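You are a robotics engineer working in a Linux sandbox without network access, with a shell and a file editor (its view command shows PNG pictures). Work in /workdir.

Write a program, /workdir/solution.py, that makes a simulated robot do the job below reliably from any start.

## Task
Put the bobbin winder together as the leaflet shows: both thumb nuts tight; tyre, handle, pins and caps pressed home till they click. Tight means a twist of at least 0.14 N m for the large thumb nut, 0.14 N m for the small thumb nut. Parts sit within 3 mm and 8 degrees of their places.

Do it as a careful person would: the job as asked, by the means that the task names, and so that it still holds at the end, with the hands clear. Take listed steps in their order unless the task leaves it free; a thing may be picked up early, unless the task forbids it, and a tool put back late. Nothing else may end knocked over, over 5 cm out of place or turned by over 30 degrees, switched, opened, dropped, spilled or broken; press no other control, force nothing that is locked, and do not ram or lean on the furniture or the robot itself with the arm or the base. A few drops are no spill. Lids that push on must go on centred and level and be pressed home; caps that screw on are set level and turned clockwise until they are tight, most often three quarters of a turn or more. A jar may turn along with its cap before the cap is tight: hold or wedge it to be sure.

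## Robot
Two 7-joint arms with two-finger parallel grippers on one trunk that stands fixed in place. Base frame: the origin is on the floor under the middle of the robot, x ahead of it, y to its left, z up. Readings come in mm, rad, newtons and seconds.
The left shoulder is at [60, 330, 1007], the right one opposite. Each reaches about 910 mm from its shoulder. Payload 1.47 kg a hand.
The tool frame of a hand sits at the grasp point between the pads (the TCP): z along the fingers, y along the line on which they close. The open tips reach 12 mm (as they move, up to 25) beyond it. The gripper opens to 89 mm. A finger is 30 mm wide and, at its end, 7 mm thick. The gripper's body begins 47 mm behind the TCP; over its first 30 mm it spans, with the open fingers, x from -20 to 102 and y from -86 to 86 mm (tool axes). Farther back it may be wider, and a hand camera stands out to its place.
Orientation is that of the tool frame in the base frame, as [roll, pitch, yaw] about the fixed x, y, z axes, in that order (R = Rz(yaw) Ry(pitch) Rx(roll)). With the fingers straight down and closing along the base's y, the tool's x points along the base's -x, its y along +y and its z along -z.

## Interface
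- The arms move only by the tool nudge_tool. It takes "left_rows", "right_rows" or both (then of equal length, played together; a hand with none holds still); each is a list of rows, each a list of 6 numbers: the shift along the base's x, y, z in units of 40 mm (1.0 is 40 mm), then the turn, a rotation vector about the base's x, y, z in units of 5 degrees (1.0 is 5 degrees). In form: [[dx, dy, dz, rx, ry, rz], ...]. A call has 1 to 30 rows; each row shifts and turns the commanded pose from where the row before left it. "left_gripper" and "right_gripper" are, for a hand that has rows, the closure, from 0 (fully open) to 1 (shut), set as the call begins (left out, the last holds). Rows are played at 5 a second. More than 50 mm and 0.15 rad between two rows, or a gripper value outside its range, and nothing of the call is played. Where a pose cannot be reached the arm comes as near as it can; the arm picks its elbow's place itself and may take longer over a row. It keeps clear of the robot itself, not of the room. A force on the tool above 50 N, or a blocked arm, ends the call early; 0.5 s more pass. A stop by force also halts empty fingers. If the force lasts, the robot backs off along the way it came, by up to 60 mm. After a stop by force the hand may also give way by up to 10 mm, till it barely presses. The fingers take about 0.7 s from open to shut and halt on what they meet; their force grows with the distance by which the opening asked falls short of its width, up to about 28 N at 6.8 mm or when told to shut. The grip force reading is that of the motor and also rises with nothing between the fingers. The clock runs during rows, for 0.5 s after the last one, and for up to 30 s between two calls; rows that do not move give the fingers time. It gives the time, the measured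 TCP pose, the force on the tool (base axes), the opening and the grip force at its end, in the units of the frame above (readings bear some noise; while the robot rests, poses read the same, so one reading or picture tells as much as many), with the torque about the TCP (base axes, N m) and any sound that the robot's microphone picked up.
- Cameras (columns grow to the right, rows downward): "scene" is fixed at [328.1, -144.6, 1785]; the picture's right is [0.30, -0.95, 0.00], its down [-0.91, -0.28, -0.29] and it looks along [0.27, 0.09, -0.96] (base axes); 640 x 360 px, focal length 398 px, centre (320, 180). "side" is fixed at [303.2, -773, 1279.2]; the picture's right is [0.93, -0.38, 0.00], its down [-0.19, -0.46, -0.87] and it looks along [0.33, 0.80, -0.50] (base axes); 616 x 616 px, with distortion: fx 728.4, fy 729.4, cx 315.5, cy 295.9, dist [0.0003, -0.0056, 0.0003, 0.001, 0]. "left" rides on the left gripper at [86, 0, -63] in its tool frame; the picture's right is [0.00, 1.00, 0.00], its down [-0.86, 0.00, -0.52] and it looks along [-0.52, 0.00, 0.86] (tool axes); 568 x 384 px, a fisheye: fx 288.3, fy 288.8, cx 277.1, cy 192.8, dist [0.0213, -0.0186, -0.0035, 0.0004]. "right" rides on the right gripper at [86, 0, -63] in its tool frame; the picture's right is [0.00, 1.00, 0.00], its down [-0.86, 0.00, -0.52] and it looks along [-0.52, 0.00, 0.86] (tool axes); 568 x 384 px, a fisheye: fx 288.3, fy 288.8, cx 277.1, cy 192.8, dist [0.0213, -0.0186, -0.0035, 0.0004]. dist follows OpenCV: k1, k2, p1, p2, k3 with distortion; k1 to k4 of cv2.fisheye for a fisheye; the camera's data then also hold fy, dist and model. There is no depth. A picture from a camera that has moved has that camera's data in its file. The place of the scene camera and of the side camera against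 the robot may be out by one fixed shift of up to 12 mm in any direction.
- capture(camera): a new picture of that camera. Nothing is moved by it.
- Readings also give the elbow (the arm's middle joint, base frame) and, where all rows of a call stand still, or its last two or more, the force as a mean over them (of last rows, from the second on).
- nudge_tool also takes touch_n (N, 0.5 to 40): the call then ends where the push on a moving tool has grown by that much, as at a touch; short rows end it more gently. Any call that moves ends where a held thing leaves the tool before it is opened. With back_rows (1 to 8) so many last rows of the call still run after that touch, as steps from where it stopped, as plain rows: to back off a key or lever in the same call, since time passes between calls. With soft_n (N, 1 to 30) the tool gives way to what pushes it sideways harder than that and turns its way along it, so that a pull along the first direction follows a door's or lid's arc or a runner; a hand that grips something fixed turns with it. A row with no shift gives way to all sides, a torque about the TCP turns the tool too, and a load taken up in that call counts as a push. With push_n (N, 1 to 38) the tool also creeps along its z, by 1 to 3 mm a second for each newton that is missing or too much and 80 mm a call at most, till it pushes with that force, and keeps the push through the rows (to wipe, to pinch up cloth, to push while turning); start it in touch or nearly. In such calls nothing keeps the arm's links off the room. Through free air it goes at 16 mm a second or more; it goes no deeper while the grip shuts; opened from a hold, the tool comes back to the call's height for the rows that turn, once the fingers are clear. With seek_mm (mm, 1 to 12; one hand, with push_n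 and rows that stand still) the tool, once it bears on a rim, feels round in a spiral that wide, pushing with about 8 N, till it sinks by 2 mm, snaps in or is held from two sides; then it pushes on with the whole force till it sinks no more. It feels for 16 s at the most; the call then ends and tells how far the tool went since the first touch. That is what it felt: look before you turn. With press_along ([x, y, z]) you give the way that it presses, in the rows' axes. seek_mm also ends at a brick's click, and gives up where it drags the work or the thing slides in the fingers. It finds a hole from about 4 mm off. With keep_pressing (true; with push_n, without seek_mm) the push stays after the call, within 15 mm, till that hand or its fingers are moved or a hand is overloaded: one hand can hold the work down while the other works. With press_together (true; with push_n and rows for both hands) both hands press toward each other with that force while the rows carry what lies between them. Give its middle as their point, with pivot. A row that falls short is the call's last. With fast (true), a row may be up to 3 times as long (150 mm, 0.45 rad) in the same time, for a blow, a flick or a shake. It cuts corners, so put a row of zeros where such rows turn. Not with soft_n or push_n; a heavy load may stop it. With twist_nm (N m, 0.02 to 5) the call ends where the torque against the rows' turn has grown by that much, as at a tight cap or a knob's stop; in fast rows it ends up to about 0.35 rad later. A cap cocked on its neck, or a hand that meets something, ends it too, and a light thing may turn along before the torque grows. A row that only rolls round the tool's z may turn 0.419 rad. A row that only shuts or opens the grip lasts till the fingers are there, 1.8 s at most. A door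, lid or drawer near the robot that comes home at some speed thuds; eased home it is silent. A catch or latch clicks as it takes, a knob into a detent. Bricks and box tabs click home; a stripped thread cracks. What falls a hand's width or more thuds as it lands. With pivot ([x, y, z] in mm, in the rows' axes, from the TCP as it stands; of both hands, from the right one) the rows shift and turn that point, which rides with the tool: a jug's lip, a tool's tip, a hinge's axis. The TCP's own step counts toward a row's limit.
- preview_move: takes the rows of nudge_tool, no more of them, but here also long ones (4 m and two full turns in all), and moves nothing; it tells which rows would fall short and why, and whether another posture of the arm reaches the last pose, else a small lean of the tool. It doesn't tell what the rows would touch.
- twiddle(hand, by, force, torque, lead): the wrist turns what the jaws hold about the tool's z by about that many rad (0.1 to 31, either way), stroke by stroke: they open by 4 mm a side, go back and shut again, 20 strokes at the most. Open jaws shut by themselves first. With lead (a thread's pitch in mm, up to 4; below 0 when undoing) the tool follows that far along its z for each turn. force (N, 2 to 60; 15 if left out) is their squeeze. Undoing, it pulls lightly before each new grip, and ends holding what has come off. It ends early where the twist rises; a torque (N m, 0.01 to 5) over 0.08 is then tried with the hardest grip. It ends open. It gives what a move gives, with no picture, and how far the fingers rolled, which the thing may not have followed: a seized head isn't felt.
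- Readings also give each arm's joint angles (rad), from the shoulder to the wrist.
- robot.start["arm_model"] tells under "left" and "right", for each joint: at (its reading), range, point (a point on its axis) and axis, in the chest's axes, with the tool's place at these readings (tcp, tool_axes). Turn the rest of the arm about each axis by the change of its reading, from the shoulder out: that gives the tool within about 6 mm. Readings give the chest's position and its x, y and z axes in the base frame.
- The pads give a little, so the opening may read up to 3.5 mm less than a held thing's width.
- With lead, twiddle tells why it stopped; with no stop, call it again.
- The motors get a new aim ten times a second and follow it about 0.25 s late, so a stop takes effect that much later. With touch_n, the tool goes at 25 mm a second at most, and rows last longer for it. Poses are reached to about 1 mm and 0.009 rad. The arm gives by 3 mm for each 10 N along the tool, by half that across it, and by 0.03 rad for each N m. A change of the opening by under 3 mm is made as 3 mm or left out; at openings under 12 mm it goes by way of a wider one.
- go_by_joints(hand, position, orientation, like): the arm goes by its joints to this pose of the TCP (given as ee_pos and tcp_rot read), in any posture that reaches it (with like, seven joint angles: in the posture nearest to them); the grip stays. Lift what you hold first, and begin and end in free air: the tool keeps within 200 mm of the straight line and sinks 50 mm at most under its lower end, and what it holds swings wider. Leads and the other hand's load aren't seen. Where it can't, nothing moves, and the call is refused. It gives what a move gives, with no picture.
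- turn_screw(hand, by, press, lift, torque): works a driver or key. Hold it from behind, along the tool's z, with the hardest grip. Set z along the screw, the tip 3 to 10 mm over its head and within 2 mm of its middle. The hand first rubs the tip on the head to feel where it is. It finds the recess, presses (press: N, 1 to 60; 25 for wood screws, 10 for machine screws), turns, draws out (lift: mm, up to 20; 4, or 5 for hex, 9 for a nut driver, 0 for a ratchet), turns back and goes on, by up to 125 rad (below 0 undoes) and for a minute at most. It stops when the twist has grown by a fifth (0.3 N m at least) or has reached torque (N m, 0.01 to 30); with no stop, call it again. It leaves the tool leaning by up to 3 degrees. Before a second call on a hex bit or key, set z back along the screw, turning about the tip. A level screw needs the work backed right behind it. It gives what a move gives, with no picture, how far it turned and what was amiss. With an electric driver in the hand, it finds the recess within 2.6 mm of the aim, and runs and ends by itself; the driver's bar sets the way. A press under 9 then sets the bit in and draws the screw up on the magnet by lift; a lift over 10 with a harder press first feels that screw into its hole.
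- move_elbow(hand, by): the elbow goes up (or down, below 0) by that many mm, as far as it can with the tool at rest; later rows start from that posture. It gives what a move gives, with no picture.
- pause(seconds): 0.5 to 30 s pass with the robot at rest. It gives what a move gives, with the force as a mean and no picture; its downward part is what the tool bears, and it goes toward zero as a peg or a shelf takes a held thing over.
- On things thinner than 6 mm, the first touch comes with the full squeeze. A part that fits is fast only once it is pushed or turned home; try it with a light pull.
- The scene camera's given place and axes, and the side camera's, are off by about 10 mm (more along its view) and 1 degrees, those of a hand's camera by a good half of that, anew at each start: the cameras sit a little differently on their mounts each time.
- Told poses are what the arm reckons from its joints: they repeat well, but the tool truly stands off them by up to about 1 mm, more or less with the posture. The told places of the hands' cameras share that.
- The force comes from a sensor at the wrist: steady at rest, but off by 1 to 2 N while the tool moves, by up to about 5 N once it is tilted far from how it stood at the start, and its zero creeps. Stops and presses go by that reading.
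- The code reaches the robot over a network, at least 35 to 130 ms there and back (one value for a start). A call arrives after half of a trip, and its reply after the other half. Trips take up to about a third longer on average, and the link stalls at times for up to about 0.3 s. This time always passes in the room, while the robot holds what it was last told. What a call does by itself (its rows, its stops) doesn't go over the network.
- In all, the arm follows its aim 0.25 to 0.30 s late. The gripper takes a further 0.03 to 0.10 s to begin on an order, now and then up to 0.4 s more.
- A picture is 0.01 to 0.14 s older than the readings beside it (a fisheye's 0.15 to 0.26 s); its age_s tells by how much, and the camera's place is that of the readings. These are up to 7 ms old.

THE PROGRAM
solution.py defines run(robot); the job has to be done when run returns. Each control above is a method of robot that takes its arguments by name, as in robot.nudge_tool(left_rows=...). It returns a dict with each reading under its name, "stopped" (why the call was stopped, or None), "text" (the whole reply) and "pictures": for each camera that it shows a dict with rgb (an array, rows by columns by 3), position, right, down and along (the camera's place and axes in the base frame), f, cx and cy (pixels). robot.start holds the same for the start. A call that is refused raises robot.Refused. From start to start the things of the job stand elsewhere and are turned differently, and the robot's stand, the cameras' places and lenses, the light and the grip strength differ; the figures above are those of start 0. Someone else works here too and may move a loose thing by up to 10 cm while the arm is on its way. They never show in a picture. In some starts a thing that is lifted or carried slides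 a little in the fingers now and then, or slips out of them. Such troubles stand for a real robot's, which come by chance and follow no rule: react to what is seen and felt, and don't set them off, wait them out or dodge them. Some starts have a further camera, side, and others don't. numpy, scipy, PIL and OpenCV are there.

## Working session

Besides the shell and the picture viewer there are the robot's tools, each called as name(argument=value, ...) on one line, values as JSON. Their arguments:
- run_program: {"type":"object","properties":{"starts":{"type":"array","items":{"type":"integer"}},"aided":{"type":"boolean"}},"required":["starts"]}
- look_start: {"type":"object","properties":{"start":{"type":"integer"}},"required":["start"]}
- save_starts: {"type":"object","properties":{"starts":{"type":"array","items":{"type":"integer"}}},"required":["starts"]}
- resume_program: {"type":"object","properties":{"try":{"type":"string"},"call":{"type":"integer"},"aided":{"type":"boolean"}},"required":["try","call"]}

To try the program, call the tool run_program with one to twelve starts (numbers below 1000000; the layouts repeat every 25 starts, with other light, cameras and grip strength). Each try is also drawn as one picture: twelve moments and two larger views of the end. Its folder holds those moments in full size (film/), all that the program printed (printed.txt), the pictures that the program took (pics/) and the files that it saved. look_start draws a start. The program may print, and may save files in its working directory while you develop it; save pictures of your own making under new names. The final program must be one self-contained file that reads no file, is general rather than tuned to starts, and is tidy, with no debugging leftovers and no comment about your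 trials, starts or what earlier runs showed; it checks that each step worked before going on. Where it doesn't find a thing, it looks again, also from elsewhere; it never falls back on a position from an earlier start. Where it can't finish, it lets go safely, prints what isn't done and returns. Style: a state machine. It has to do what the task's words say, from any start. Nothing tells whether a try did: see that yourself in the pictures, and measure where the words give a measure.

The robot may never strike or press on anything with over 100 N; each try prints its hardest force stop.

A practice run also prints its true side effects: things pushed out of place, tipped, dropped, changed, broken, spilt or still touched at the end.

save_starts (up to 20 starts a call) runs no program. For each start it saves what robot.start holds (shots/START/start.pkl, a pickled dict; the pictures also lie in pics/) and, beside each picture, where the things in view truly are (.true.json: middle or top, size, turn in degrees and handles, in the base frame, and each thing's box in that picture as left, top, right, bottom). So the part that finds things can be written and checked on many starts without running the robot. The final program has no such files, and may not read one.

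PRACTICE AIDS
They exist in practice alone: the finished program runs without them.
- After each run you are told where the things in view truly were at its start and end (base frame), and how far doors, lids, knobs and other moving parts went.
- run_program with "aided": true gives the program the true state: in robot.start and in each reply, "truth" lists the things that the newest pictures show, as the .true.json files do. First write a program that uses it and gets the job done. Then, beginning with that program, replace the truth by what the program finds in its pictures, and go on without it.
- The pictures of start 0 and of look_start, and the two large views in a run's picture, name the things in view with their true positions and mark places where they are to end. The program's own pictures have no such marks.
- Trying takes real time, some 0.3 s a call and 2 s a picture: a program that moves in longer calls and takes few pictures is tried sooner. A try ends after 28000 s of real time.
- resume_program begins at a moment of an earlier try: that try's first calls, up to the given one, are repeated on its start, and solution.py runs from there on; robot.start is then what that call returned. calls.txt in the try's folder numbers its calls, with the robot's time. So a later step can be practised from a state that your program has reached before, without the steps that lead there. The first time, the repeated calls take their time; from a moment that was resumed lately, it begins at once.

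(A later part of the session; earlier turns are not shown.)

```bash
cd /workdir && cat src/s30_view.py src/s35_base.py
```

```text
from s20_shape import *
# ----------------------------------------------------------------------------
# Pictures
# ----------------------------------------------------------------------------

OPEN = 88.8


def tip_reach(width):
    """How far the finger tips reach beyond the TCP at this opening (the fingers swing on 55 mm links)."""
    return float(np.sqrt(55.0 ** 2 - (35.465 - (OPEN - width) / 2) ** 2) - 29.0)


def box_corners(x, y, z):
    return np.array(list(itertools.product(x, y, z)), float)


def sample(image, uv):
    """The image at these pixel places (an array of at least two dimensions, then 2)."""
    uv = uv.astype(np.float32)
    flat = uv.reshape(-1, uv.shape[-2], 2)
    values = cv2.remap(image, flat[..., 0], flat[..., 1], cv2.INTER_LINEAR)
    return values.reshape(uv.shape[:-1] + image.shape[2:])


class View:
    """A picture with its camera's model; for a hand's camera also with the tool's pose and opening."""

    def __init__(self, picture, tool=None, width=OPEN):
        self.rgb = np.ascontiguousarray(picture['rgb'])
        left, _, right = np.linalg.svd(np.array([picture['right'], picture['down'], picture['along']], float).T)
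        self.told = self.eye = Pose(np.array(picture['position'], float), left @ right)
        self.focal = np.array([picture['f'], picture.get('fy', picture['f'])])
        self.centre = np.array([picture['cx'], picture['cy']])
        self.fisheye = picture.get('model') == 'fisheye'
        self.dist = np.array(picture['dist'][:4]) if self.fisheye else np.zeros(4)
        self.tool, self.width = tool, width
        self.mask = None

    def correct(self, mount):
        """Applies the camera's true seat: a shift and a rotation vector in its own axes."""
        self.eye = self.told @ Pose(mount[:3], turn(mount[3:]))
        self.mask = None
        return self

    def _bend(self, theta):
        t = theta * theta
        return 1 + t * (self.dist[0] + t * (self.dist[1] + t * (self.dist[2] + t * self.dist[3])))

    def project(self, points, eye=None):
        x = (eye or self.eye).into(points)
        if not self.fisheye:
            return x[..., :2] / np.maximum(x[..., 2:], 1e-3) * self.focal + self.centre
        aside = np.hypot(x[..., 0], x[..., 1]) + 1e-9
        theta = np.minimum(np.arctan2(aside, x[..., 2]), 1.4)
        return x[..., :2] * (theta * self._bend(theta) / aside)[..., None] * self.focal + self.centre

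    def usable(self):
        """Where the picture shows the room: inside the lens's circle and beside the fingers."""
        if self.mask is None:
            self.mask = np.zeros(self.rgb.shape[:2], np.uint8)
            self.mask[2:-2, 2:-2] = 255
            if self.fisheye:
                rows, cols = np.indices(self.mask.shape)
                self.mask[np.hypot(cols - self.centre[0], rows - self.centre[1]) > 1.02 * self.focal[0]] = 0
            if self.tool is not None:
                for block in self._finger_blocks():
                    points = np.concatenate([(block + other) / 2 for other in block])
                    hull = cv2.convexHull(np.round(self.project(self.tool.out(points))).astype(np.int32))
                    cv2.fillConvexPoly(self.mask, hull, 0)
        return self.mask

    def _finger_blocks(self):
        tip, inner = tip_reach(self.width), self.width / 2
        for side in (1, -1):
            yield box_corners((-17, 17), side * (inner + np.array([-0.5, 8.5])), (tip - 42, tip + 0.5))
            yield box_corners((-14, 14), side * (inner + np.array([0, 14])), (tip - 42, tip - 5))
            yield box_corners((-19, 19), side * (inner + np.array([-1, 22])), (tip - 65, tip - 37))
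            yield box_corners((-19, 19), side * (inner + np.array([-3, 45])), (tip - 75, tip - 48))

    def shows(self, points):
        uv = self.project(points)
        return sample(self.usable(), uv[None])[0] == 255


class Patch:
    """An undistorted cut-out of a view round a place, with the strength of its edges."""

    def __init__(self, view, centre, half):
        self.view, self.eye = view, view.eye.p
        distance = norm(centre - self.eye)
        self.scale = float(np.clip(0.85 * distance / view.focal[0], 0.3, 1.0))
        self.focal = distance / self.scale
        along = unit(centre - self.eye)
        right = unit(cross(view.eye.rot[:, 1], along))
        self.axes = np.array([right, cross(along, right), along])
        self.middle = int(half / self.scale)
        grid = (np.arange(2 * self.middle + 1) - self.middle) / self.focal
        rays = along + grid[None, :, None] * right + grid[:, None, None] * self.axes[1]
        uv = view.project(self.eye + rays).astype(np.float32)
        self.rgb = cv2.remap(view.rgb, uv[..., 0], uv[..., 1], cv2.INTER_CUBIC, borderMode=cv2.BORDER_REPLICATE)
        self.valid = cv2.erode(sample(view.usable(), uv), np.ones((3, 3), np.uint8))
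        soft = cv2.GaussianBlur(self.rgb.astype(np.float32), (0, 0), 0.9)
        tone = np.log(soft + 25)
        tone += 0.6 * (tone - tone.mean(2, keepdims=True))
        gx, gy = (cv2.Sobel(tone, cv2.CV_32F, *order, scale=0.125) for order in ((1, 0), (0, 1)))
        self.tensor = np.dstack([(gx * gx).mean(2), (gx * gy).mean(2), (gy * gy).mean(2)])

    def project(self, points):
        x = (points - self.eye) @ self.axes.T
        return x[..., :2] / x[..., 2:] * self.focal + self.middle

    def trace(self, points, tangents):
        """Pixel places and normals of edge points, and how a shift of each moves it along its normal (mm/mm)."""
        x = (points - self.eye) @ self.axes.T
        flat = x[:, :2] / x[:, 2:]
        t = tangents @ self.axes.T
        along = unit(t[:, :2] - flat * t[:, 2:])
        normals = np.c_[-along[:, 1], along[:, 0]]
        gain = np.c_[normals, -(normals * flat).sum(1)] @ self.axes * (self.focal * self.scale / x[:, 2:])
        return flat * self.focal + self.middle, normals, gain

    @staticmethod
    def strength(tensor, nx, ny):
        """Contrast across an edge with this normal, less that along it."""
        normal = tensor[..., 0] * nx * nx + 2 * tensor[..., 1] * nx * ny + tensor[..., 2] * ny * ny
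        tangent = tensor[..., 0] + tensor[..., 2] - normal
        return np.maximum(np.sqrt(np.maximum(normal, 0)) - 0.8 * np.sqrt(np.maximum(tangent, 0)), 0)

    @staticmethod
    def belief(strength):
        """From 0 for grain to 1 for a clear edge."""
        return strength ** 2 / (strength ** 2 + 0.035 ** 2)

    def nearest_edges(self, uv, normals, reach):
        """Offset (mm along the normal) of the best edge within reach of each point, and the belief in it."""
        steps = np.arange(-int(reach / self.scale) - 2, int(reach / self.scale) + 2.1, 0.7)
        steps -= steps.mean()
        line = sample(self.tensor, uv[:, None] + normals[:, None] * steps[:, None])
        value = self.strength(line, normals[:, :1], normals[:, 1:])
        before, here, after = value[:, :-2], value[:, 1:-1], value[:, 2:]
        offset = (steps[1:-1] + 0.35 * (before - after) / np.minimum(before - 2 * here + after, -1e-9)) * self.scale
        belief = np.where((here >= before) & (here > after), self.belief(here), 0)
        best = (belief * here ** 0.3 * np.exp(-np.minimum((offset / reach) ** 2 * 1.5, 30))).argmax(1)
        rows = np.arange(len(uv))
        return np.clip(offset[rows, best], -2 * reach, 2 * reach), belief[rows, best]


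# ----------------------------------------------------------------------------
# Fitting a shape to the edges in some patches
# ----------------------------------------------------------------------------


@dataclass
class Fit:
    centre: np.ndarray
    axis: np.ndarray
    match: float = 0.0      # share of the expected outline that the pictures show
    evidence: float = 0.0   # length of outline found, less a charge for what is missing


def edge_terms(shape, patches, centre, axis, reach):
    """For every usable outline point: offset to the edge, belief, weight, and gains for a shift and a turn."""
    columns = []
    for patch in patches:
        points, tangents, weights = shape.edges(centre, axis, patch.eye)
        uv, normals, gain = patch.trace(points, tangents)
        offset, belief = patch.nearest_edges(uv, normals, reach)
        weights = weights * (sample(patch.valid, uv[None])[0] == 255)
        slack = np.full(len(uv), max(0.75 * patch.scale, 0.35))
        columns.append((offset, belief, weights, slack, np.c_[gain, cross(points - centre, gain)]))
    return [np.concatenate(column) for column in zip(*columns)]


def judge(shape, patches, centre, axis):
    offset, belief, weights, slack, _ = edge_terms(shape, patches, centre, axis, 1.0)
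    found = weights @ (belief * np.exp(-0.5 * (offset / slack) ** 2))
    return Fit(centre, axis, found / (weights.sum() + 10), (found - 0.3 * weights.sum()) / len(patches))


def refine(shape, patches, start, reaches=(2.5, 1.8, 1.2, 1.0, 0.8), spread=(4.0, 4.0, 4.0), lean=15.0, frame=None):
    """Draws the shape onto the nearest edges. spread (mm, in the frame's axes) and lean tell how sure the start is."""
    centre, axis = start.centre, start.axis
    frame = np.eye(3) if frame is None else frame
    for reach in reaches:
        offset, belief, weights, slack, gain = edge_terms(shape, patches, centre, axis, reach)
        sides = np.array(across(axis))
        rows = np.c_[gain[:, :3], gain[:, 3:] @ sides.T]
        prior = np.zeros((5, 5))
        prior[:3, :3] = frame @ np.diag(np.array(spread) ** -2.0) @ frame.T
        prior[3:, 3:] = np.eye(2) / np.radians(lean) ** 2
        back = np.r_[start.centre - centre, sides @ cross(axis, start.axis)]
        step = np.zeros(5)
        for _ in range(3):
            trust = 0.3 * weights * belief / slack ** 2 / (1 + ((offset - rows @ step) / (0.45 * reach)) ** 2) ** 2
            step = np.linalg.solve(rows.T * trust @ rows + prior, rows.T @ (trust * offset) + prior @ back)
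        centre, axis = centre + step[:3], unit(axis + cross(step[3:] @ sides, axis))
    return judge(shape, patches, centre, axis)
from s30_view import *
# ----------------------------------------------------------------------------
# The winder's base: its gold line tells where a camera is
# ----------------------------------------------------------------------------

BASE_HALF = np.array([60.0, 120.0])
BASE_THICK = 16.0
LINE_HALF = np.array([53.8, 113.73])


def gold_line():
    """Points along the straight stretches of the line, and their tangents, in the frame of the base's top."""
    points, tangents = [], []
    for axis, count in ((0, 22), (1, 46)):
        along = np.eye(3)[axis]
        for side in (1, -1):
            spots = np.linspace(-1, 1, count)[:, None] * (LINE_HALF[axis] - 9) * along
            points.append(spots + side * LINE_HALF[1 - axis] * np.eye(3)[1 - axis])
            tangents.append(np.tile(along, (count, 1)))
    return np.concatenate(points), np.concatenate(tangents)


LINE_POINTS, LINE_TANGENTS = gold_line()


def goldness(rgb):
    tone = np.log(rgb.astype(np.float32) + 25)
    return tone[..., 0] + tone[..., 1] - 1.5 * tone[..., 2]


def ground_grid(x_range, y_range, z, cell):
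    """Points of a level grid; rows run along x, columns along y."""
    x, y = np.arange(*x_range, cell), np.arange(*y_range, cell)
    return np.stack(np.broadcast_arrays(x[:, None], y[None, :], float(z)), -1)


def search_base(views, z):
    """A rough pose of the base's top from the line in these views, and how well the line stands out there."""
    cell = 2.0
    grid = ground_grid((350, 1000), (-500, 500), z, cell)
    votes, dark, count = (np.zeros(grid.shape[:2], np.float32) for _ in range(3))
    for view in views:
        uv = view.project(grid)
        usable = sample(view.usable(), uv) == 255
        gold = cv2.GaussianBlur(goldness(view.rgb), (0, 0), 0.7)
        ridge = cv2.morphologyEx(gold, cv2.MORPH_TOPHAT, np.ones((7, 7), np.uint8))
        votes += np.clip(sample(cv2.dilate(ridge, np.ones((3, 3), np.uint8)), uv) - 0.12, 0, 0.35) * usable
        colour = sample(cv2.blur(view.rgb, (5, 5)), uv).astype(np.float32) + 10
        dark += (np.ptp(colour, axis=2) < 0.17 * colour.max(2)) * (colour.max(2) < 150) * usable
        count += usable
    votes = cv2.GaussianBlur(votes / np.maximum(count, 1), (0, 0), 1.2)
    dark /= np.maximum(count, 1)
    middle = int(135 / cell)
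    best = (-np.inf, None)
    for yaw in range(-90, 90, 2):
        masks = np.zeros((2, 2 * middle + 1, 2 * middle + 1), np.float32)
        corners = np.array([[1, 1], [1, -1], [-1, -1], [-1, 1]]) * LINE_HALF
        for mask, size, thickness in ((masks[0], 1.0, 1), (masks[1], 0.85, -1)):
            outline = (corners * size @ turn([0, 0, yaw])[:2, :2].T)[:, ::-1] / cell + middle
            cv2.drawContours(mask, [np.round(outline).astype(np.int32)], 0, 1.0, thickness)
            mask /= mask.sum()
        score = cv2.filter2D(votes, -1, masks[0] - masks[1]) * cv2.filter2D(dark + 0.1, -1, masks[1])
        spot = np.unravel_index(score.argmax(), score.shape)
        if score[spot] > best[0]:
            best = (score[spot], Pose(grid[spot], turn([0, 0, yaw])))
    return best[1], best[0]


def trace_line(view, base, reach, eye=None):
    """Finds the line near where it is expected: which points were found, their pixel places and normals."""
    points = base.out(LINE_POINTS)
    uv = view.project(points, eye)
    along = unit(view.project(points + LINE_TANGENTS @ base.rot.T, eye) - uv)
    normals = np.c_[-along[:, 1], along[:, 0]]
    steps = np.arange(-reach - 4, reach + 4.1, 0.5)
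    lines = uv[:, None] + normals[:, None] * steps[:, None]
    gold = goldness(view.rgb)
    value = sum(sample(gold, lines + shift * along[:, None]) for shift in (-2, 0, 2)) / 3
    value = ndimage.gaussian_filter1d(value, 1.5, axis=1)
    ridge = value[:, 8:-8] - np.maximum(value[:, :-16], value[:, 16:])
    rows, peak = np.arange(len(uv)), ridge.argmax(1) + 8
    before, here, after = (value[rows, peak + k] for k in (-1, 0, 1))
    fine = np.clip(0.5 * (before - after) / np.minimum(before - 2 * here + after, -1e-9), -1, 1)
    found = uv + normals * (steps[peak] + 0.5 * fine)[:, None]
    good = (ridge.max(1) > 0.13) & (sample(view.usable(), found[None])[0] == 255)
    return good, found[good], normals[good]


def line_misses(view, base, eye, traced):
    good, found, normals = traced
    return ((view.project(base.out(LINE_POINTS[good]), eye) - found) * normals).sum(1)


def base_in_view(view, base, reaches=(9, 4, 2), sure=(1.5, 0.25)):
    """The base's pose as this one view sees it, and on how many points of the line that rests."""
    shift, pivot = np.zeros(6), view.eye.p

    def moved(x):
        return base.turned(turn(x[3:]), pivot).shifted(x[:3])

    misses = np.zeros(0)
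    for reach in reaches:
        traced = trace_line(view, moved(shift), reach)
        softness = 0.1 * reach
        shift = least_squares(lambda x: np.r_[line_misses(view, moved(x), view.eye, traced) / softness,
                                              x / np.repeat(sure, 3)], shift, loss='cauchy', max_nfev=12).x
        misses = line_misses(view, moved(shift), view.eye, traced)
    return moved(shift), int((np.abs(misses) < 0.4).sum())


def calibrate(views, base):
    """The camera's seat on its hand and the base's pose, from views in which the line is seen from many sides."""
    def unpack(x):
        return Pose(x[:3], turn(x[3:6])), Pose(x[6:9], turn([0, 0, x[9]]))

    x = np.r_[np.zeros(6), base.p, heading(base.rot[:, 0])]
    for reach in (22, 12, 6, 4):
        seat, base = unpack(x)
        traced = [trace_line(view, base, reach, view.told @ seat) for view in views]

        def misses(y):
            seat, base = unpack(y)
            lines = [line_misses(view, base, view.told @ seat, line) for view, line in zip(views, traced)]
            return np.r_[np.concatenate(lines) / max(0.15 * reach, 0.8), y[:3] / 6, y[3:6] / 0.7]

        x = least_squares(misses, x, loss='cauchy', max_nfev=15).x
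    base = unpack(x)[1]
    seen = [base_in_view(view.correct(x[:6]), base, (4, 2, 2), (4, 1.5)) for view in views]
    pairs = [(view, pose.inverse() @ view.eye) for view, (pose, count) in zip(views, seen) if count > 45]

    def gaps(y):
        seat, base = unpack(y)
        rows = [y[:3] / 6, y[3:6] / 0.7]
        for view, eye in pairs:
            told, true = view.told @ seat, base @ eye
            rows += [(told.p - true.p) / 0.4, rotvec_of(told.rot @ true.rot.T) / 0.1]
        return np.concatenate(rows)

    answer = least_squares(gaps, x, loss='soft_l1', f_scale=2.0)
    trusted = len(pairs) >= 4 and np.median(np.abs(answer.fun)) < 1.6
    return answer.x[:6], unpack(answer.x)[1], trusted
```

```bash
cd /workdir && cat src/s40_kin.py dev/ex.py dev/collect.py dev/draw.py dev/mont.py
```

```text
from s10_geom import *
# ----------------------------------------------------------------------------
# The arm's joints
# ----------------------------------------------------------------------------


def spin(angles, axis):
    """Rotation matrices about the y (1) or z (2) axis, for angles in rad."""
    angles = np.asarray(angles, float)
    i, j = (2, 0) if axis == 1 else (0, 1)
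    rot = np.zeros(angles.shape + (3, 3))
    rot[..., axis, axis] = 1
    rot[..., i, i] = rot[..., j, j] = np.cos(angles)
    rot[..., j, i] = np.sin(angles)
    rot[..., i, j] = -np.sin(angles)
    return rot


class Kinematics:
    """Forward and closed-form inverse kinematics of one arm."""

    UPPER = np.array([52.5, 0.0, 293.0])
    FORE = np.array([-77.5, 0.0, 342.5])
    HAND = np.array([-76.0, 0.0, 246.8])
    TOOL = np.diag([-1.0, -1.0, 1.0])
    SPAN = 640.0

    def __init__(self, model, chest):
        self.shoulder = np.array(model['point'][0]) + chest
        self.sense = np.array([np.sign(model['axis'][0][2]), 1.0] * 4)[:7]
        self.limits = np.array(model['range'])

    def azimuth(self, point):
        return heading(point - self.shoulder)

    def stretch(self, p, rot):
        """How far the wrist has to be from the shoulder at least."""
        z = rot[..., 2]
        back = p - self.HAND[2] * z - self.shoulder
        along = (back * z).sum(-1)
        aside = np.sqrt(np.maximum((back * back).sum(-1) - along ** 2, 0))
        return np.hypot(along, aside + self.HAND[0])

    def forward(self, q):
        """The tool's pose, the elbow and the wrist."""
        a = q * self.sense
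        rot = spin(a[0], 2) @ spin(a[1], 1) @ spin(a[2], 2)
        elbow = self.shoulder + rot @ self.UPPER
        rot = rot @ spin(a[3], 1)
        wrist = elbow + rot @ self.FORE
        rot = rot @ spin(a[4], 2) @ spin(a[5], 1)
        return Pose(wrist + rot @ self.HAND, rot @ spin(a[6], 2) @ self.TOOL), elbow, wrist

    def postures(self, pose):
        """Joint angles that reach the pose, with their elbows and wrists."""
        a7 = np.tile(np.radians(np.arange(-166.0, 167.0, 2.0)), 2)
        side = np.repeat([1.0, -1.0], len(a7) // 2)
        r6 = pose.rot @ self.TOOL @ spin(-a7, 2)
        reach = pose.p - r6 @ self.HAND - self.shoulder
        far = np.linalg.norm(reach, axis=1)
        upper, fore = norm(self.UPPER), norm(self.FORE)
        bend = np.arccos(np.clip((far ** 2 - upper ** 2 - fore ** 2) / (2 * upper * fore), -1, 1))
        a4 = bend + np.arctan2(self.UPPER[0], self.UPPER[2]) - np.arctan2(self.FORE[0], self.FORE[2])
        r4 = spin(a4, 1)
        local = unit(self.UPPER + r4 @ self.FORE)
        local_y = np.broadcast_to(level(90), local.shape)
        local_frame = np.stack([local, local_y, cross(local, local_y)], -1)
        forearm = np.einsum('nij,ni->nj', local_frame, r4[:, :, 2])
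        out = unit(reach)
        left = unit(cross(UP, out))
        high = cross(out, left)
        axis6 = r6[:, :, 1]
        c, s = (axis6 * high).sum(1) * forearm[:, 2], -(axis6 * left).sum(1) * forearm[:, 2]
        ratio = -(axis6 * out).sum(1) * forearm[:, 0] / (np.hypot(c, s) + 1e-9)
        swivel = np.arctan2(s, c) + side * np.arccos(np.clip(ratio, -1, 1))
        y = left * np.cos(swivel)[:, None] + high * np.sin(swivel)[:, None]
        r3 = np.stack([out, y, cross(out, y)], -1) @ local_frame.transpose(0, 2, 1)
        wrist = (r3 @ r4).transpose(0, 2, 1) @ r6
        a5 = np.arctan2(-wrist[:, 0, 1], wrist[:, 1, 1])
        a6 = np.arctan2(-wrist[:, 2, 0], wrist[:, 2, 2])
        flip = np.where((r3[:, :2, 2] * out[:, :2]).sum(1) < 0, -1.0, 1.0)
        a1 = np.arctan2(flip * r3[:, 1, 2], flip * r3[:, 0, 2])
        a2 = flip * np.arccos(np.clip(r3[:, 2, 2], -1, 1))
        a3 = np.arctan2(flip * r3[:, 2, 1], -flip * r3[:, 2, 0])
        q = np.stack([a1, a2, a3, a4, a5, a6, a7], 1) * self.sense
        good = (far < self.SPAN + 6) & (np.abs(ratio) <= 1)
        good &= ((q > self.limits[:, 0] + 0.15) & (q < self.limits[:, 1] - 0.15)).all(1)
        return q[good], (self.shoulder + r3 @ self.UPPER)[good], (self.shoulder + reach)[good], swivel[good]

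    def posture(self, pose, floor):
        """The most comfortable posture (elbow up, wrist above the floor) and its strain, or None."""
        q, elbow, wrist, swivel = self.postures(pose)
        if not len(q):
            return None, np.inf
        strain = (wrap(np.degrees(swivel)) / 50) ** 2 + (q[:, 4] / 1.6) ** 2
        strain += (np.maximum(np.abs(q[:, 6]) - 2.2, 0) / 0.5) ** 2 + (np.maximum(0.8 - q[:, 3], 0) / 0.25) ** 2
        strain += 100 * (np.minimum(elbow[:, 2] - 60, wrist[:, 2]) < floor)
        best = int(strain.argmin())
        return (q[best], strain[best]) if strain[best] < 8 else (None, np.inf)
import sys,pickle,time; sys.path[:0]=['/workdir/src','/workdir/dev']
from s40_kin import *
np.set_printoptions(precision=2,suppress=True,linewidth=200)
def tip(w): return 12+np.sqrt(55**2-(35.465-(88.8-w)/2)**2)-42.04
class A:
    def __init__(s,r,h,start0=None):
        s.r=r; s.h=h; st=r.start if 'arm_model' in r.start else pickle.load(open('/workdir/shots/0/start.pkl','rb')); s.k=Kinematics(st['arm_model'][h],np.array([0,0,1007.])); s.upd(r.start)
    def upd(s,o):
        s.o=o; h=s.h; s.P=Pose(np.array(o[h+'_ee_pos']),Rotation.from_euler('xyz',o[h+'_tcp_rot']).as_matrix()); s.q=np.array(o[h+'_joint angles']); s.F=np.array(o[h+'_wrist_force']); s.w=o[h+'_gripper_width']; s.T=np.array(o[h+'_torque']); return o
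    def rep(s,tag,P=None):
        extra=[l for l in s.o['text'].split('\n') if not l.startswith(('left_','right_','clock','chest','left joints','right joints'))]
        print(tag,'p',s.P.p,*(('err',s.P.p-P.p,rotvec_of(s.P.rot@P.rot.T)) if P else ()),'F',s.F,'T',s.T,'w',s.w,'g',s.o[s.h+'_grip_force'],'t',s.o['clock'],s.o['stopped'],extra)
    def joint(s,P,tag='joint'):
        q,c=s.k.posture(P,820); t=time.time()
        s.upd(s.r.go_by_joints(hand=s.h,position=P.p.tolist(),orientation=Rotation.from_matrix(P.rot).as_euler('xyz').tolist(),like=q.tolist()))
        if tag: s.rep(tag,P); print('   q',s.q,'want',q,'real',round(time.time()-t,1))
    def rows(s,rows,w=None,**kw):
        if w is not None: kw[s.h+'_gripper']=float(np.clip(1-w/88.8,0,1))
        return s.upd(s.r.nudge_tool(**{s.h+'_rows':[list(map(float,r)) for r in rows]},**kw))
    def by(s,d,rv=(0,0,0),step=30,rstep=7,still=0,tag='by',**kw):
        d=np.array(d,float); rv=np.array(rv,float); n=min(30-still,max(1,int(np.ceil(max(norm(d)/step,norm(rv)/rstep)))))
        s.rows([np.r_[d/n/40,rv/n/5]]*n+[np.zeros(6)]*still,**kw)
        if tag: s.rep(tag)
    def go(s,P,tag='go',**kw):
        s.by(P.p-s.P.p,rotvec_of(P.rot@s.P.rot.T),tag=None,**kw)
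        if tag: s.rep(tag,P)
    def grip(s,w,tag='grip'):
        s.rows([np.zeros(6)],w=w)
        if tag: s.rep(tag)
    def cap(s): return s.r.capture(camera=s.h)['pictures'][s.h]
    def pause(s,t=0.5,tag='pause'):
        s.upd(s.r.pause(seconds=t))
        if tag: s.rep(tag)
import sys; sys.path.insert(0,'/workdir/dev')
from ex import *
from s35_base import *
def run(robot):
    arms={h:A(robot,h) for h in ('left','right')}; sg={'left':1,'right':-1}
    park=lambda h:Pose(np.array([400,sg[h]*480,1020.]),hand_frame(sg[h]*20,0))
    for h in arms: arms[h].joint(park(h),tag=None); arms[h].grip(0,tag=None)
    log={'truth':{}}
    def view(a):
        a.pause(tag=None); o=robot.capture(camera=a.h)
        for t in o.get('truth',[]): log['truth'][t['name'],tuple(t['centre'])]=t
        return View(o['pictures'][a.h],a.P,a.w)
    def aim(P,R,d): return Pose(P-R@np.array([-.517,0,.856])*d-R@np.array([86,0,-63.]),R)
    first=[]
    for h,a in arms.items():
        T=np.array([680,sg[h]*130,756.]); a.joint(aim(T,hand_frame(0,31),380),tag=None); first.append(view(a)); a.joint(park(h),tag=None)
    base,sc=search_base(first,756); print('base',base.p,heading(base.rot[:,0]),sc); log['first']=first
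    for h,a in arms.items():
        vs=[]
        for dy,lean,roll,d in ((0,31,0,230),(40,20,70,200),(40,15,130,190),(0,48,0,200),(40,20,-70,200),(40,15,-130,190),(50,15,0,190)):
            T=base.p+[0,sg[h]*dy,0]
            for extra in range(0,30,5):
                P=aim(T,hand_frame(a.k.azimuth(T),lean+extra,roll),d); P.p[2]=max(P.p[2],856)
                if a.k.posture(P,820)[0] is not None: break
            else: print('skip',h,lean,roll); continue
            a.joint(P,tag=None); vs.append(view(a))
        t=time.time(); m,b,ok=calibrate(vs,base); print(h,m,b.p,heading(b.rot[:,0]),ok,time.time()-t)
        sv=[]
        for i,dy in enumerate((60,200,340,480)):
            for dx in (-170,-50,70)[::1 if i%2==0 else -1]:
                T=np.array([base.p[0]+dx,base.p[1]+sg[h]*dy,740]); P=aim(T,hand_frame(a.k.azimuth(T)*0.5,31),220)
                if a.k.posture(P,820)[0] is None: print('skip survey',h,T); continue
                a.joint(P,tag=None); sv.append(view(a).correct(m))
        log[h]=dict(calib=vs,survey=sv,mount=m,base=b)
        a.joint(park(h),tag=None)
    for h in arms:
        for v in log[h]['calib']+log[h]['survey']: v.mask=None
    pickle.dump(log,open('log.pkl','wb'))
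import sys,pickle,time; sys.path[:0]=['/workdir/src','/workdir/dev']
from s30_view import *
from mont import mont
np.set_printoptions(precision=2,suppress=True,linewidth=200)
def overlay(patch,items,px=300,text=None):
    k=px/patch.rgb.shape[0]; im=cv2.resize(patch.rgb[...,::-1],(px,px),interpolation=cv2.INTER_CUBIC)
    g=np.percentile(im,97)
    if g<150: im=np.clip(im*(150/max(g,1)),0,255).astype(np.uint8)
    cs,_=cv2.findContours(cv2.resize(patch.valid,(px,px),interpolation=cv2.INTER_NEAREST),cv2.RETR_LIST,cv2.CHAIN_APPROX_NONE); cv2.drawContours(im,cs,-1,(255,0,255),1)
    for shape,fit in items:
        P,T,w=shape.edges(fit.centre,fit.axis,patch.eye)
        for u in (patch.project(P)+0.5)*k-0.5: cv2.circle(im,tuple(np.round(u*16).astype(int)),14,(255,255,0),-1,cv2.LINE_AA,4)
    if text:
        for i,t in enumerate(text.split('\n')): cv2.putText(im,t,(3,13+13*i),0,0.42,(0,255,255),1,cv2.LINE_AA)
    return im
def profile(view,foot,axis,r,z0,z1,s=7,gain=1.0):
    foot=np.array(foot,float); e=unit(cross(axis,view.eye.p-foot))
    rs=np.arange(-r,r,1/s); zs=np.arange(z1,z0,-1/s)
    uv=view.project(foot+rs[None,:,None]*e+zs[:,None,None]*axis).astype(np.float32)
    im=cv2.remap(view.rgb,uv[...,0],uv[...,1],cv2.INTER_CUBIC)[...,::-1].astype(float); im=np.clip(255*(im/255*gain)**0.7,0,255).astype(np.uint8); g=im.copy()
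    for v in range(-100,101,5):
        if -r<v<r: x=int((v+r)*s); cv2.line(g,(x,0),(x,9999),(255,255,0),1)
        if z0<v<z1: y=int((z1-v)*s); cv2.line(g,(0,y),(9999,y),(255,255,0),1); cv2.putText(im,str(v),(1,y-1),0,0.38,(0,0,255),1)
    im=cv2.addWeighted(im,0.8,g,0.2,0); cv2.putText(im,'%.0f'%angle(view.eye.p-foot,axis),(im.shape[1]-26,12),0,0.4,(0,255,255),1)
    return im
import sys,glob,cv2,numpy as np
def mont(files,cols,out='/tmp/a.png',scale=1,rot=False):
    ims=[]
    for f in files:
        im=cv2.imread(f) if isinstance(f,str) else f
        if rot: im=im[::-1,::-1].copy()
        if scale!=1: im=cv2.resize(im,None,fx=scale,fy=scale,interpolation=cv2.INTER_CUBIC if scale>1 else cv2.INTER_AREA)
        if isinstance(f,str): cv2.putText(im,f.split('/')[-1][:-4],(4,14),0,0.45,(0,255,255),1)
        ims.append(im)
    h=max(i.shape[0] for i in ims); w=max(i.shape[1] for i in ims)
    W=np.zeros((h*((len(ims)+cols-1)//cols),w*cols,3),np.uint8)
    for k,i in enumerate(ims): W[(k//cols)*h:(k//cols)*h+i.shape[0],(k%cols)*w:(k%cols)*w+i.shape[1]]=i
    cv2.imwrite(out,W)
if __name__=='__main__':
    mont(sys.argv[3:],int(sys.argv[1]),scale=float(sys.argv[2]))
```

```bash
cd /workdir && cat src/s10_geom.py src/s20_shape.py; cat dev/dims.py; ls start0/pics; cat shots/0/pics/*scene*.true.json | head -c 3500
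```

```text
import itertools
from dataclasses import dataclass, field
from enum import Enum, auto

import cv2
import numpy as np
from scipy import ndimage
from scipy.optimize import least_squares, linear_sum_assignment
from scipy.spatial.transform import Rotation

# ----------------------------------------------------------------------------
# Geometry (mm and degrees, unless a name says otherwise)
# ----------------------------------------------------------------------------

UP = np.array([0.0, 0.0, 1.0])


def norm(v):
    return float(np.linalg.norm(v))


def unit(v):
    v = np.asarray(v, float)
    return v / (np.linalg.norm(v, axis=-1, keepdims=True) + 1e-12)


def cross(a, b):
    return np.stack([a[..., 1] * b[..., 2] - a[..., 2] * b[..., 1],
                     a[..., 2] * b[..., 0] - a[..., 0] * b[..., 2],
                     a[..., 0] * b[..., 1] - a[..., 1] * b[..., 0]], -1)


def sind(a):
    return np.sin(np.radians(a))


def cosd(a):
    return np.cos(np.radians(a))


def angle(a, b):
    return float(np.degrees(np.arctan2(norm(cross(a, b)), a @ b)))


def heading(v):
    return float(np.degrees(np.arctan2(v[1], v[0])))


def level(azimuth):
    """The level unit vector with this heading."""
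    return np.array([cosd(azimuth), sind(azimuth), 0.0])


def wrap(a):
    return (a + 180.0) % 360.0 - 180.0


def turn(rotvec):
    return cv2.Rodrigues(np.radians(np.asarray(rotvec, float)))[0]


def turn_between(a, b):
    """The shortest rotation that carries direction a onto direction b."""
    axis = cross(a, b)
    if norm(axis) < 1e-9:
        axis = across(a)[0]
    return turn(unit(axis) * angle(a, b))


def rotvec_of(rot):
    return Rotation.from_matrix(rot).as_rotvec(degrees=True)


def across(axis):
    """Two unit vectors that are square to the axis and to each other."""
    first = unit(cross(UP if abs(axis[2]) < 0.9 else level(90), axis))
    return first, cross(axis, first)


def hand_frame(azimuth, lean, roll=0.0):
    """Tool axes with the fingers leaning toward the azimuth and the camera on top."""
    return turn([0, 0, azimuth]) @ turn([0, -lean, 0]) @ turn([0, 0, roll]) @ np.diag([1.0, -1.0, -1.0])


@dataclass
class Pose:
    p: np.ndarray
    rot: np.ndarray

    def out(self, local):
        return np.asarray(local) @ self.rot.T + self.p

    def into(self, world):
        return (np.asarray(world) - self.p) @ self.rot

    def __matmul__(self, other):
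        return Pose(self.out(other.p), self.rot @ other.rot)

    def inverse(self):
        return Pose(-self.p @ self.rot, self.rot.T)

    def shifted(self, by):
        return Pose(self.p + by, self.rot)

    def turned(self, rot, about):
        return Pose(about + rot @ (self.p - about), rot @ self.rot)

    def toward(self, other, share):
        return Pose(self.p + share * (other.p - self.p), turn(share * rotvec_of(other.rot @ self.rot.T)) @ self.rot)
from s10_geom import *
# ----------------------------------------------------------------------------
# Turned shapes
# ----------------------------------------------------------------------------


class Shape:
    """A turned body, given by its profile: (radius, height) corners from the foot's bore outward, up and back in.

    Points in the shape's own frame have z along its axis and their origin at half its height.
    """

    CELL = 0.1

    def __init__(self, profile):
        corners = np.array(profile, float)
        self.height = corners[:, 1].max()
        self.radius = corners[:, 0].max()
        self.size = float(np.hypot(self.radius, self.height / 2))
        self.corners = corners - [0, self.height / 2]
        self.next = np.roll(self.corners, -1, 0)
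        side = self.next - self.corners
        self.length = np.linalg.norm(side, axis=1)
        self.normal = np.c_[side[:, 1], -side[:, 0]] / self.length[:, None]
        self.real = np.maximum(self.corners[:, 0], self.next[:, 0]) > 0
        grid = np.zeros((int(self.height / self.CELL) + 5, int(self.radius / self.CELL) + 5), np.uint8)
        cv2.fillPoly(grid, [np.round(corners / self.CELL + [0, 2]).astype(np.int32)], 1)
        self.solid = cv2.erode(grid, np.ones((3, 3), np.uint8)) > 0
        self.outlines = {}

    def seen(self, points, eye):
        """Which of these points on the surface the body does not hide from the eye."""
        steps = np.r_[0.4, np.arange(0.8, 2 * self.size, 0.8)]
        path = points[:, None] + unit(eye - points)[:, None] * steps[:, None]
        col = np.minimum(np.hypot(path[..., 0], path[..., 1]) / self.CELL, self.solid.shape[1] - 1).astype(int)
        row = np.clip((path[..., 2] + self.height / 2) / self.CELL + 2.5, 0, self.solid.shape[0] - 1).astype(int)
        return ~self.solid[row, col].any(1)

    def outline(self, polar, distance):
        """Points, tangents and weights of the edges that an eye in the x-z plane sees."""
        key = (int(round(polar / 3)), int(round(np.log(distance) / 0.2)))
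        if key not in self.outlines:
            eye = np.exp(0.2 * key[1]) * np.array([sind(3 * key[0] + 0.1), 0, cosd(3 * key[0] + 0.1)])
            pieces = [*self._rims(eye), *self._flanks(eye)]
            points, tangents, weights = (np.concatenate(column) for column in zip(*pieces))
            keep = weights > 0
            keep[keep] = self.seen(points[keep], eye)
            self.outlines[key] = points[keep], tangents[keep], weights[keep]
        return self.outlines[key]

    def _rims(self, eye):
        for i, (r, z) in enumerate(self.corners):
            if r == 0:
                continue
            count = int(np.clip(2.2 * r, 10, 48))
            a = (np.arange(count) + 0.5) * 2 * np.pi / count
            radial = np.c_[np.cos(a), np.sin(a), np.zeros(count)]
            points, tangents = radial * r + z * UP, cross(UP, radial)
            sight = unit(eye - points)
            before, after = self.normal[i - 1], self.normal[i]
            facing = [((radial * n[0] + n[1] * UP) * sight).sum(1) > 0 for n in (before, after)]
            convex = before[0] * after[1] - before[1] * after[0] > 0
            crease = 0.5 * (before @ after < cosd(30))
            weight = np.where(facing[0] != facing[1], 1.0 * convex, crease * facing[0])
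            yield points, tangents, weight * np.linalg.norm(cross(tangents, sight), axis=1) * 2 * np.pi * r / count

    def _flanks(self, eye):
        for a, b, n, length in zip(self.corners, self.next, self.normal, self.length):
            if n[0] < 0.2 or length < 1.2:
                continue
            cosine = (n @ a - n[1] * eye[2]) / (n[0] * eye[0])
            if abs(cosine) < 1:
                count = int(np.ceil(length / 2.8))
                rz = a + (b - a) * ((np.arange(count) + 0.5) / count)[:, None]
                for sign in (1, -1):
                    plane = np.array([[cosine, sign * np.sqrt(1 - cosine ** 2), 0], UP])
                    points, tangents = rz @ plane, np.tile((b - a) / length @ plane, (count, 1))
                    shown = np.linalg.norm(cross(tangents, unit(eye - points)), axis=1)
                    yield points, tangents, shown * length / count

    def edges(self, centre, axis, eye):
        """The outline in the base frame."""
        sight = eye - centre
        first = unit(sight - (sight @ axis) * axis + 1e-6)
        frame = np.array([first, cross(axis, first), axis])
        points, tangents, weights = self.outline(angle(sight, axis), norm(sight))
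        return centre + points @ frame, tangents @ frame, weights

    def depth(self, axis):
        """How far the lowest point lies under the middle."""
        slope = np.sqrt(max(1 - axis[2] ** 2, 0))
        return float((self.corners[:, 0] * slope - self.corners[:, 1] * axis[2]).max())

    def skin(self, spacing):
        """Points all over the surface, and their normals."""
        points, normals = [], []
        for a, b, n, length in zip(self.corners[self.real], self.next[self.real],
                                   self.normal[self.real], self.length[self.real]):
            count = int(np.ceil(length / spacing))
            for r, z in a + (b - a) * ((np.arange(count) + 0.5) / count)[:, None]:
                around = np.linspace(0, 2 * np.pi, int(2 * np.pi * r / spacing) + 3, endpoint=False)
                radial = np.c_[np.cos(around), np.sin(around), 0 * around]
                points.append(radial * r + z * UP)
                normals.append(radial * n[0] + n[1] * UP)
        return np.concatenate(points), np.concatenate(normals)


def place(points, centre, axis):
    """Points of a shape's own frame in the base frame."""
    return centre + points @ np.array([*across(axis), axis])
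from draw import *
import cam0
from scipy.optimize import minimize
def fitdims(fn,x0,patches,f,names=None,lean=15.0,spread=(4,4,4)):
    x=np.array(x0,float)
    for reaches in ((4,3,2.5,2,1.5),(1.5,1.2),(1.2,1),(1,.8)):
        f=refine(Shape(fn(*x)),patches,f,reaches,lean=lean,spread=spread)
        for i in range(len(x)):
            ds=np.linspace(-1,1,9)*reaches[-1]; sc=[]
            for d in ds:
                y=x.copy(); y[i]+=d
                try:
                    s=Shape(fn(*y)); sc.append(refine(s,patches,f,(1.0,),lean=lean,spread=spread).match)
                except Exception as e: sc.append(0)
            x[i]+=ds[np.argmax(ndimage.gaussian_filter1d(np.array(sc),0.7,mode='nearest')-1e-4*np.abs(ds))]
    s=Shape(fn(*x)); f=refine(s,patches,f,(1,.8),lean=lean,spread=spread)
    return x,s,f
if __name__=='__main__':
    y,cams=pickle.load(open('/tmp/ba1.pkl','rb'))
    B=Pose(y[6:9],turn([0,0,y[9]])); views=[]
    for c in cams:
        e=B.inverse()@Pose(c.p,c.R)
        views.append(View(dict(rgb=c.bgr[...,::-1],position=e.p,right=e.rot[:,0],down=e.rot[:,1],along=e.rot[:,2],f=c.f[0],fy=c.f[1],cx=c.c[0],cy=c.c[1],dist=c.k,model='fisheye')))
    pickle.dump(views,open('/tmp/baseviews.pkl','wb'))
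    xs=np.arange(70,-70,-.2); ys=np.arange(130,-130,-.2); P=np.stack(np.broadcast_arrays(xs[:,None],ys[None,:],0.),-1)
    ims=np.array([sample(v.rgb,v.project(P)) for v in views]); med=np.median(ims,0).astype(np.uint8)[...,::-1].copy()
    for x in range(-60,61,20): cv2.line(med,(0,int((70-x)*5)),(1300,int((70-x)*5)),(0,90,0),1); cv2.putText(med,str(x),(2,int((70-x)*5)),0,.4,(0,255,255),1)
    for x in range(-120,121,20): cv2.line(med,(int((130-x)*5),0),(int((130-x)*5),700),(0,90,0),1); cv2.putText(med,str(x),(int((130-x)*5),12),0,.4,(0,255,255),1)
    cv2.imwrite('/tmp/a.png',np.clip(med*1.6,0,255).astype(np.uint8))
000_left.json
000_left.png
000_right.json
000_right.png
000_scene.json
000_scene.png
000_side.json
000_side.png
{"time_s": 0.0, "things": [{"name": "brass spacer", "centre": [837.0, -165.0, 745.0], "size": [20.0, 19.0, 10.0], "yaw": 104.0, "tilt": 0, "foot_top_z": [740.0, 750.0], "box": [381, 126, 389, 133]}, {"name": "brass spacer", "centre": [639.0, -25.0, 745.0], "size": [20.0, 19.0, 10.0], "yaw": 78.0, "tilt": 0, "foot_top_z": [740.0, 750.0], "box": [313, 175, 320, 183]}, {"name": "bobbin spindle", "centre": [713.0, -350.0, 761.0], "size": [26.0, 25.0, 43.0], "yaw": -34.0, "tilt": 0, "foot_top_z": [740.0, 783.0], "box": [434, 184, 445, 194]}, {"name": "brass bobbin", "centre": [832.0, -23.0, 746.0], "size": [20.0, 19.0, 12.0], "yaw": -97.0, "tilt": 0, "foot_top_z": [740.0, 752.0], "box": [333, 113, 340, 121]}, {"name": "drive wheel", "centre": [619.0, -377.0, 753.0], "size": [90.0, 90.0, 26.0], "yaw": -7.0, "tilt": 0, "foot_top_z": [740.0, 766.0], "box": [424, 207, 459, 241]}, {"name": "tension disc", "centre": [607.0, 302.0, 758.0], "size": [26.0, 25.0, 5.0], "yaw": -94.0, "tilt": 0, "foot_top_z": [756.0, 761.0], "box": [195, 149, 205, 158]}, {"name":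 "tension disc", "centre": [611.0, 362.0, 758.0], "size": [26.0, 25.0, 5.0], "yaw": -94.0, "tilt": 0, "foot_top_z": [756.0, 761.0], "box": [176, 141, 185, 150]}, {"name": "tension spring", "centre": [532.0, 410.0, 746.0], "size": [14.0, 13.0, 12.0], "yaw": -57.0, "tilt": 0, "foot_top_z": [740.0, 752.0]}, {"name": "felt pad", "centre": [683.0, 312.0, 758.0], "size": [34.0, 32.0, 4.0], "yaw": -94.0, "tilt": 0, "foot_top_z": [756.0, 760.0], "box": [201, 123, 213, 134]}, {"name": "cotton spool", "centre": [782.0, 376.0, 769.0], "size": [28.0, 27.0, 43.0], "yaw": -94.0, "tilt": 0, "foot_top_z": [748.0, 791.0], "box": [192, 82, 206, 98]}, {"name": "rubber tyre", "centre": [728.0, -62.0, 751.0], "size": [30.0, 29.0, 9.0], "yaw": 151.0, "tilt": 34, "foot_top_z": [736.0, 766.0], "box": [334, 147, 344, 158]}, {"name": "bobbin cap", "centre": [672.0, -160.0, 755.0], "size": [16.0, 16.0, 15.0], "yaw": -90.0, "tilt": 0, "foot_top_z": [748.0, 763.0], "box": [365, 178, 371, 184]}, {"name": "large thumb nut", "centre": [566.0, -35.0, 747.0], "size": [26.0, 25.0, 14.0], "yaw": -174.0, "tilt": 0, "foot_top_z": [740.0, 754.0], "box": [307, 199, 317, 209]}, {"name": "crank handle", "centre": [590.0, 64.0, 749.0], "size": [18.0, 18.0, 36.0], "yaw": 62.0, "tilt": 88, "foot_top_z": [739.0, 758.0], "box": [273, 178, 286, 191]}, {"name": "small thumb nut", "centre": [723.0, 452.0, 754.0], "size": [22.0, 21.0, 13.0], "yaw": -116.0, "tilt": 0, "foot_top_z": [748.0, 761.0], "box": [163, 99, 172, 107]}, {"name": "spool pin", "centre": [751.0, 336.0, 756.0], "size": [22.0, 22.0, 79.0], "yaw": 168.0, "tilt": 98, "foot_top_z": [740.0, 773.0], "box": [201, 94, 217, 117]}]}
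```

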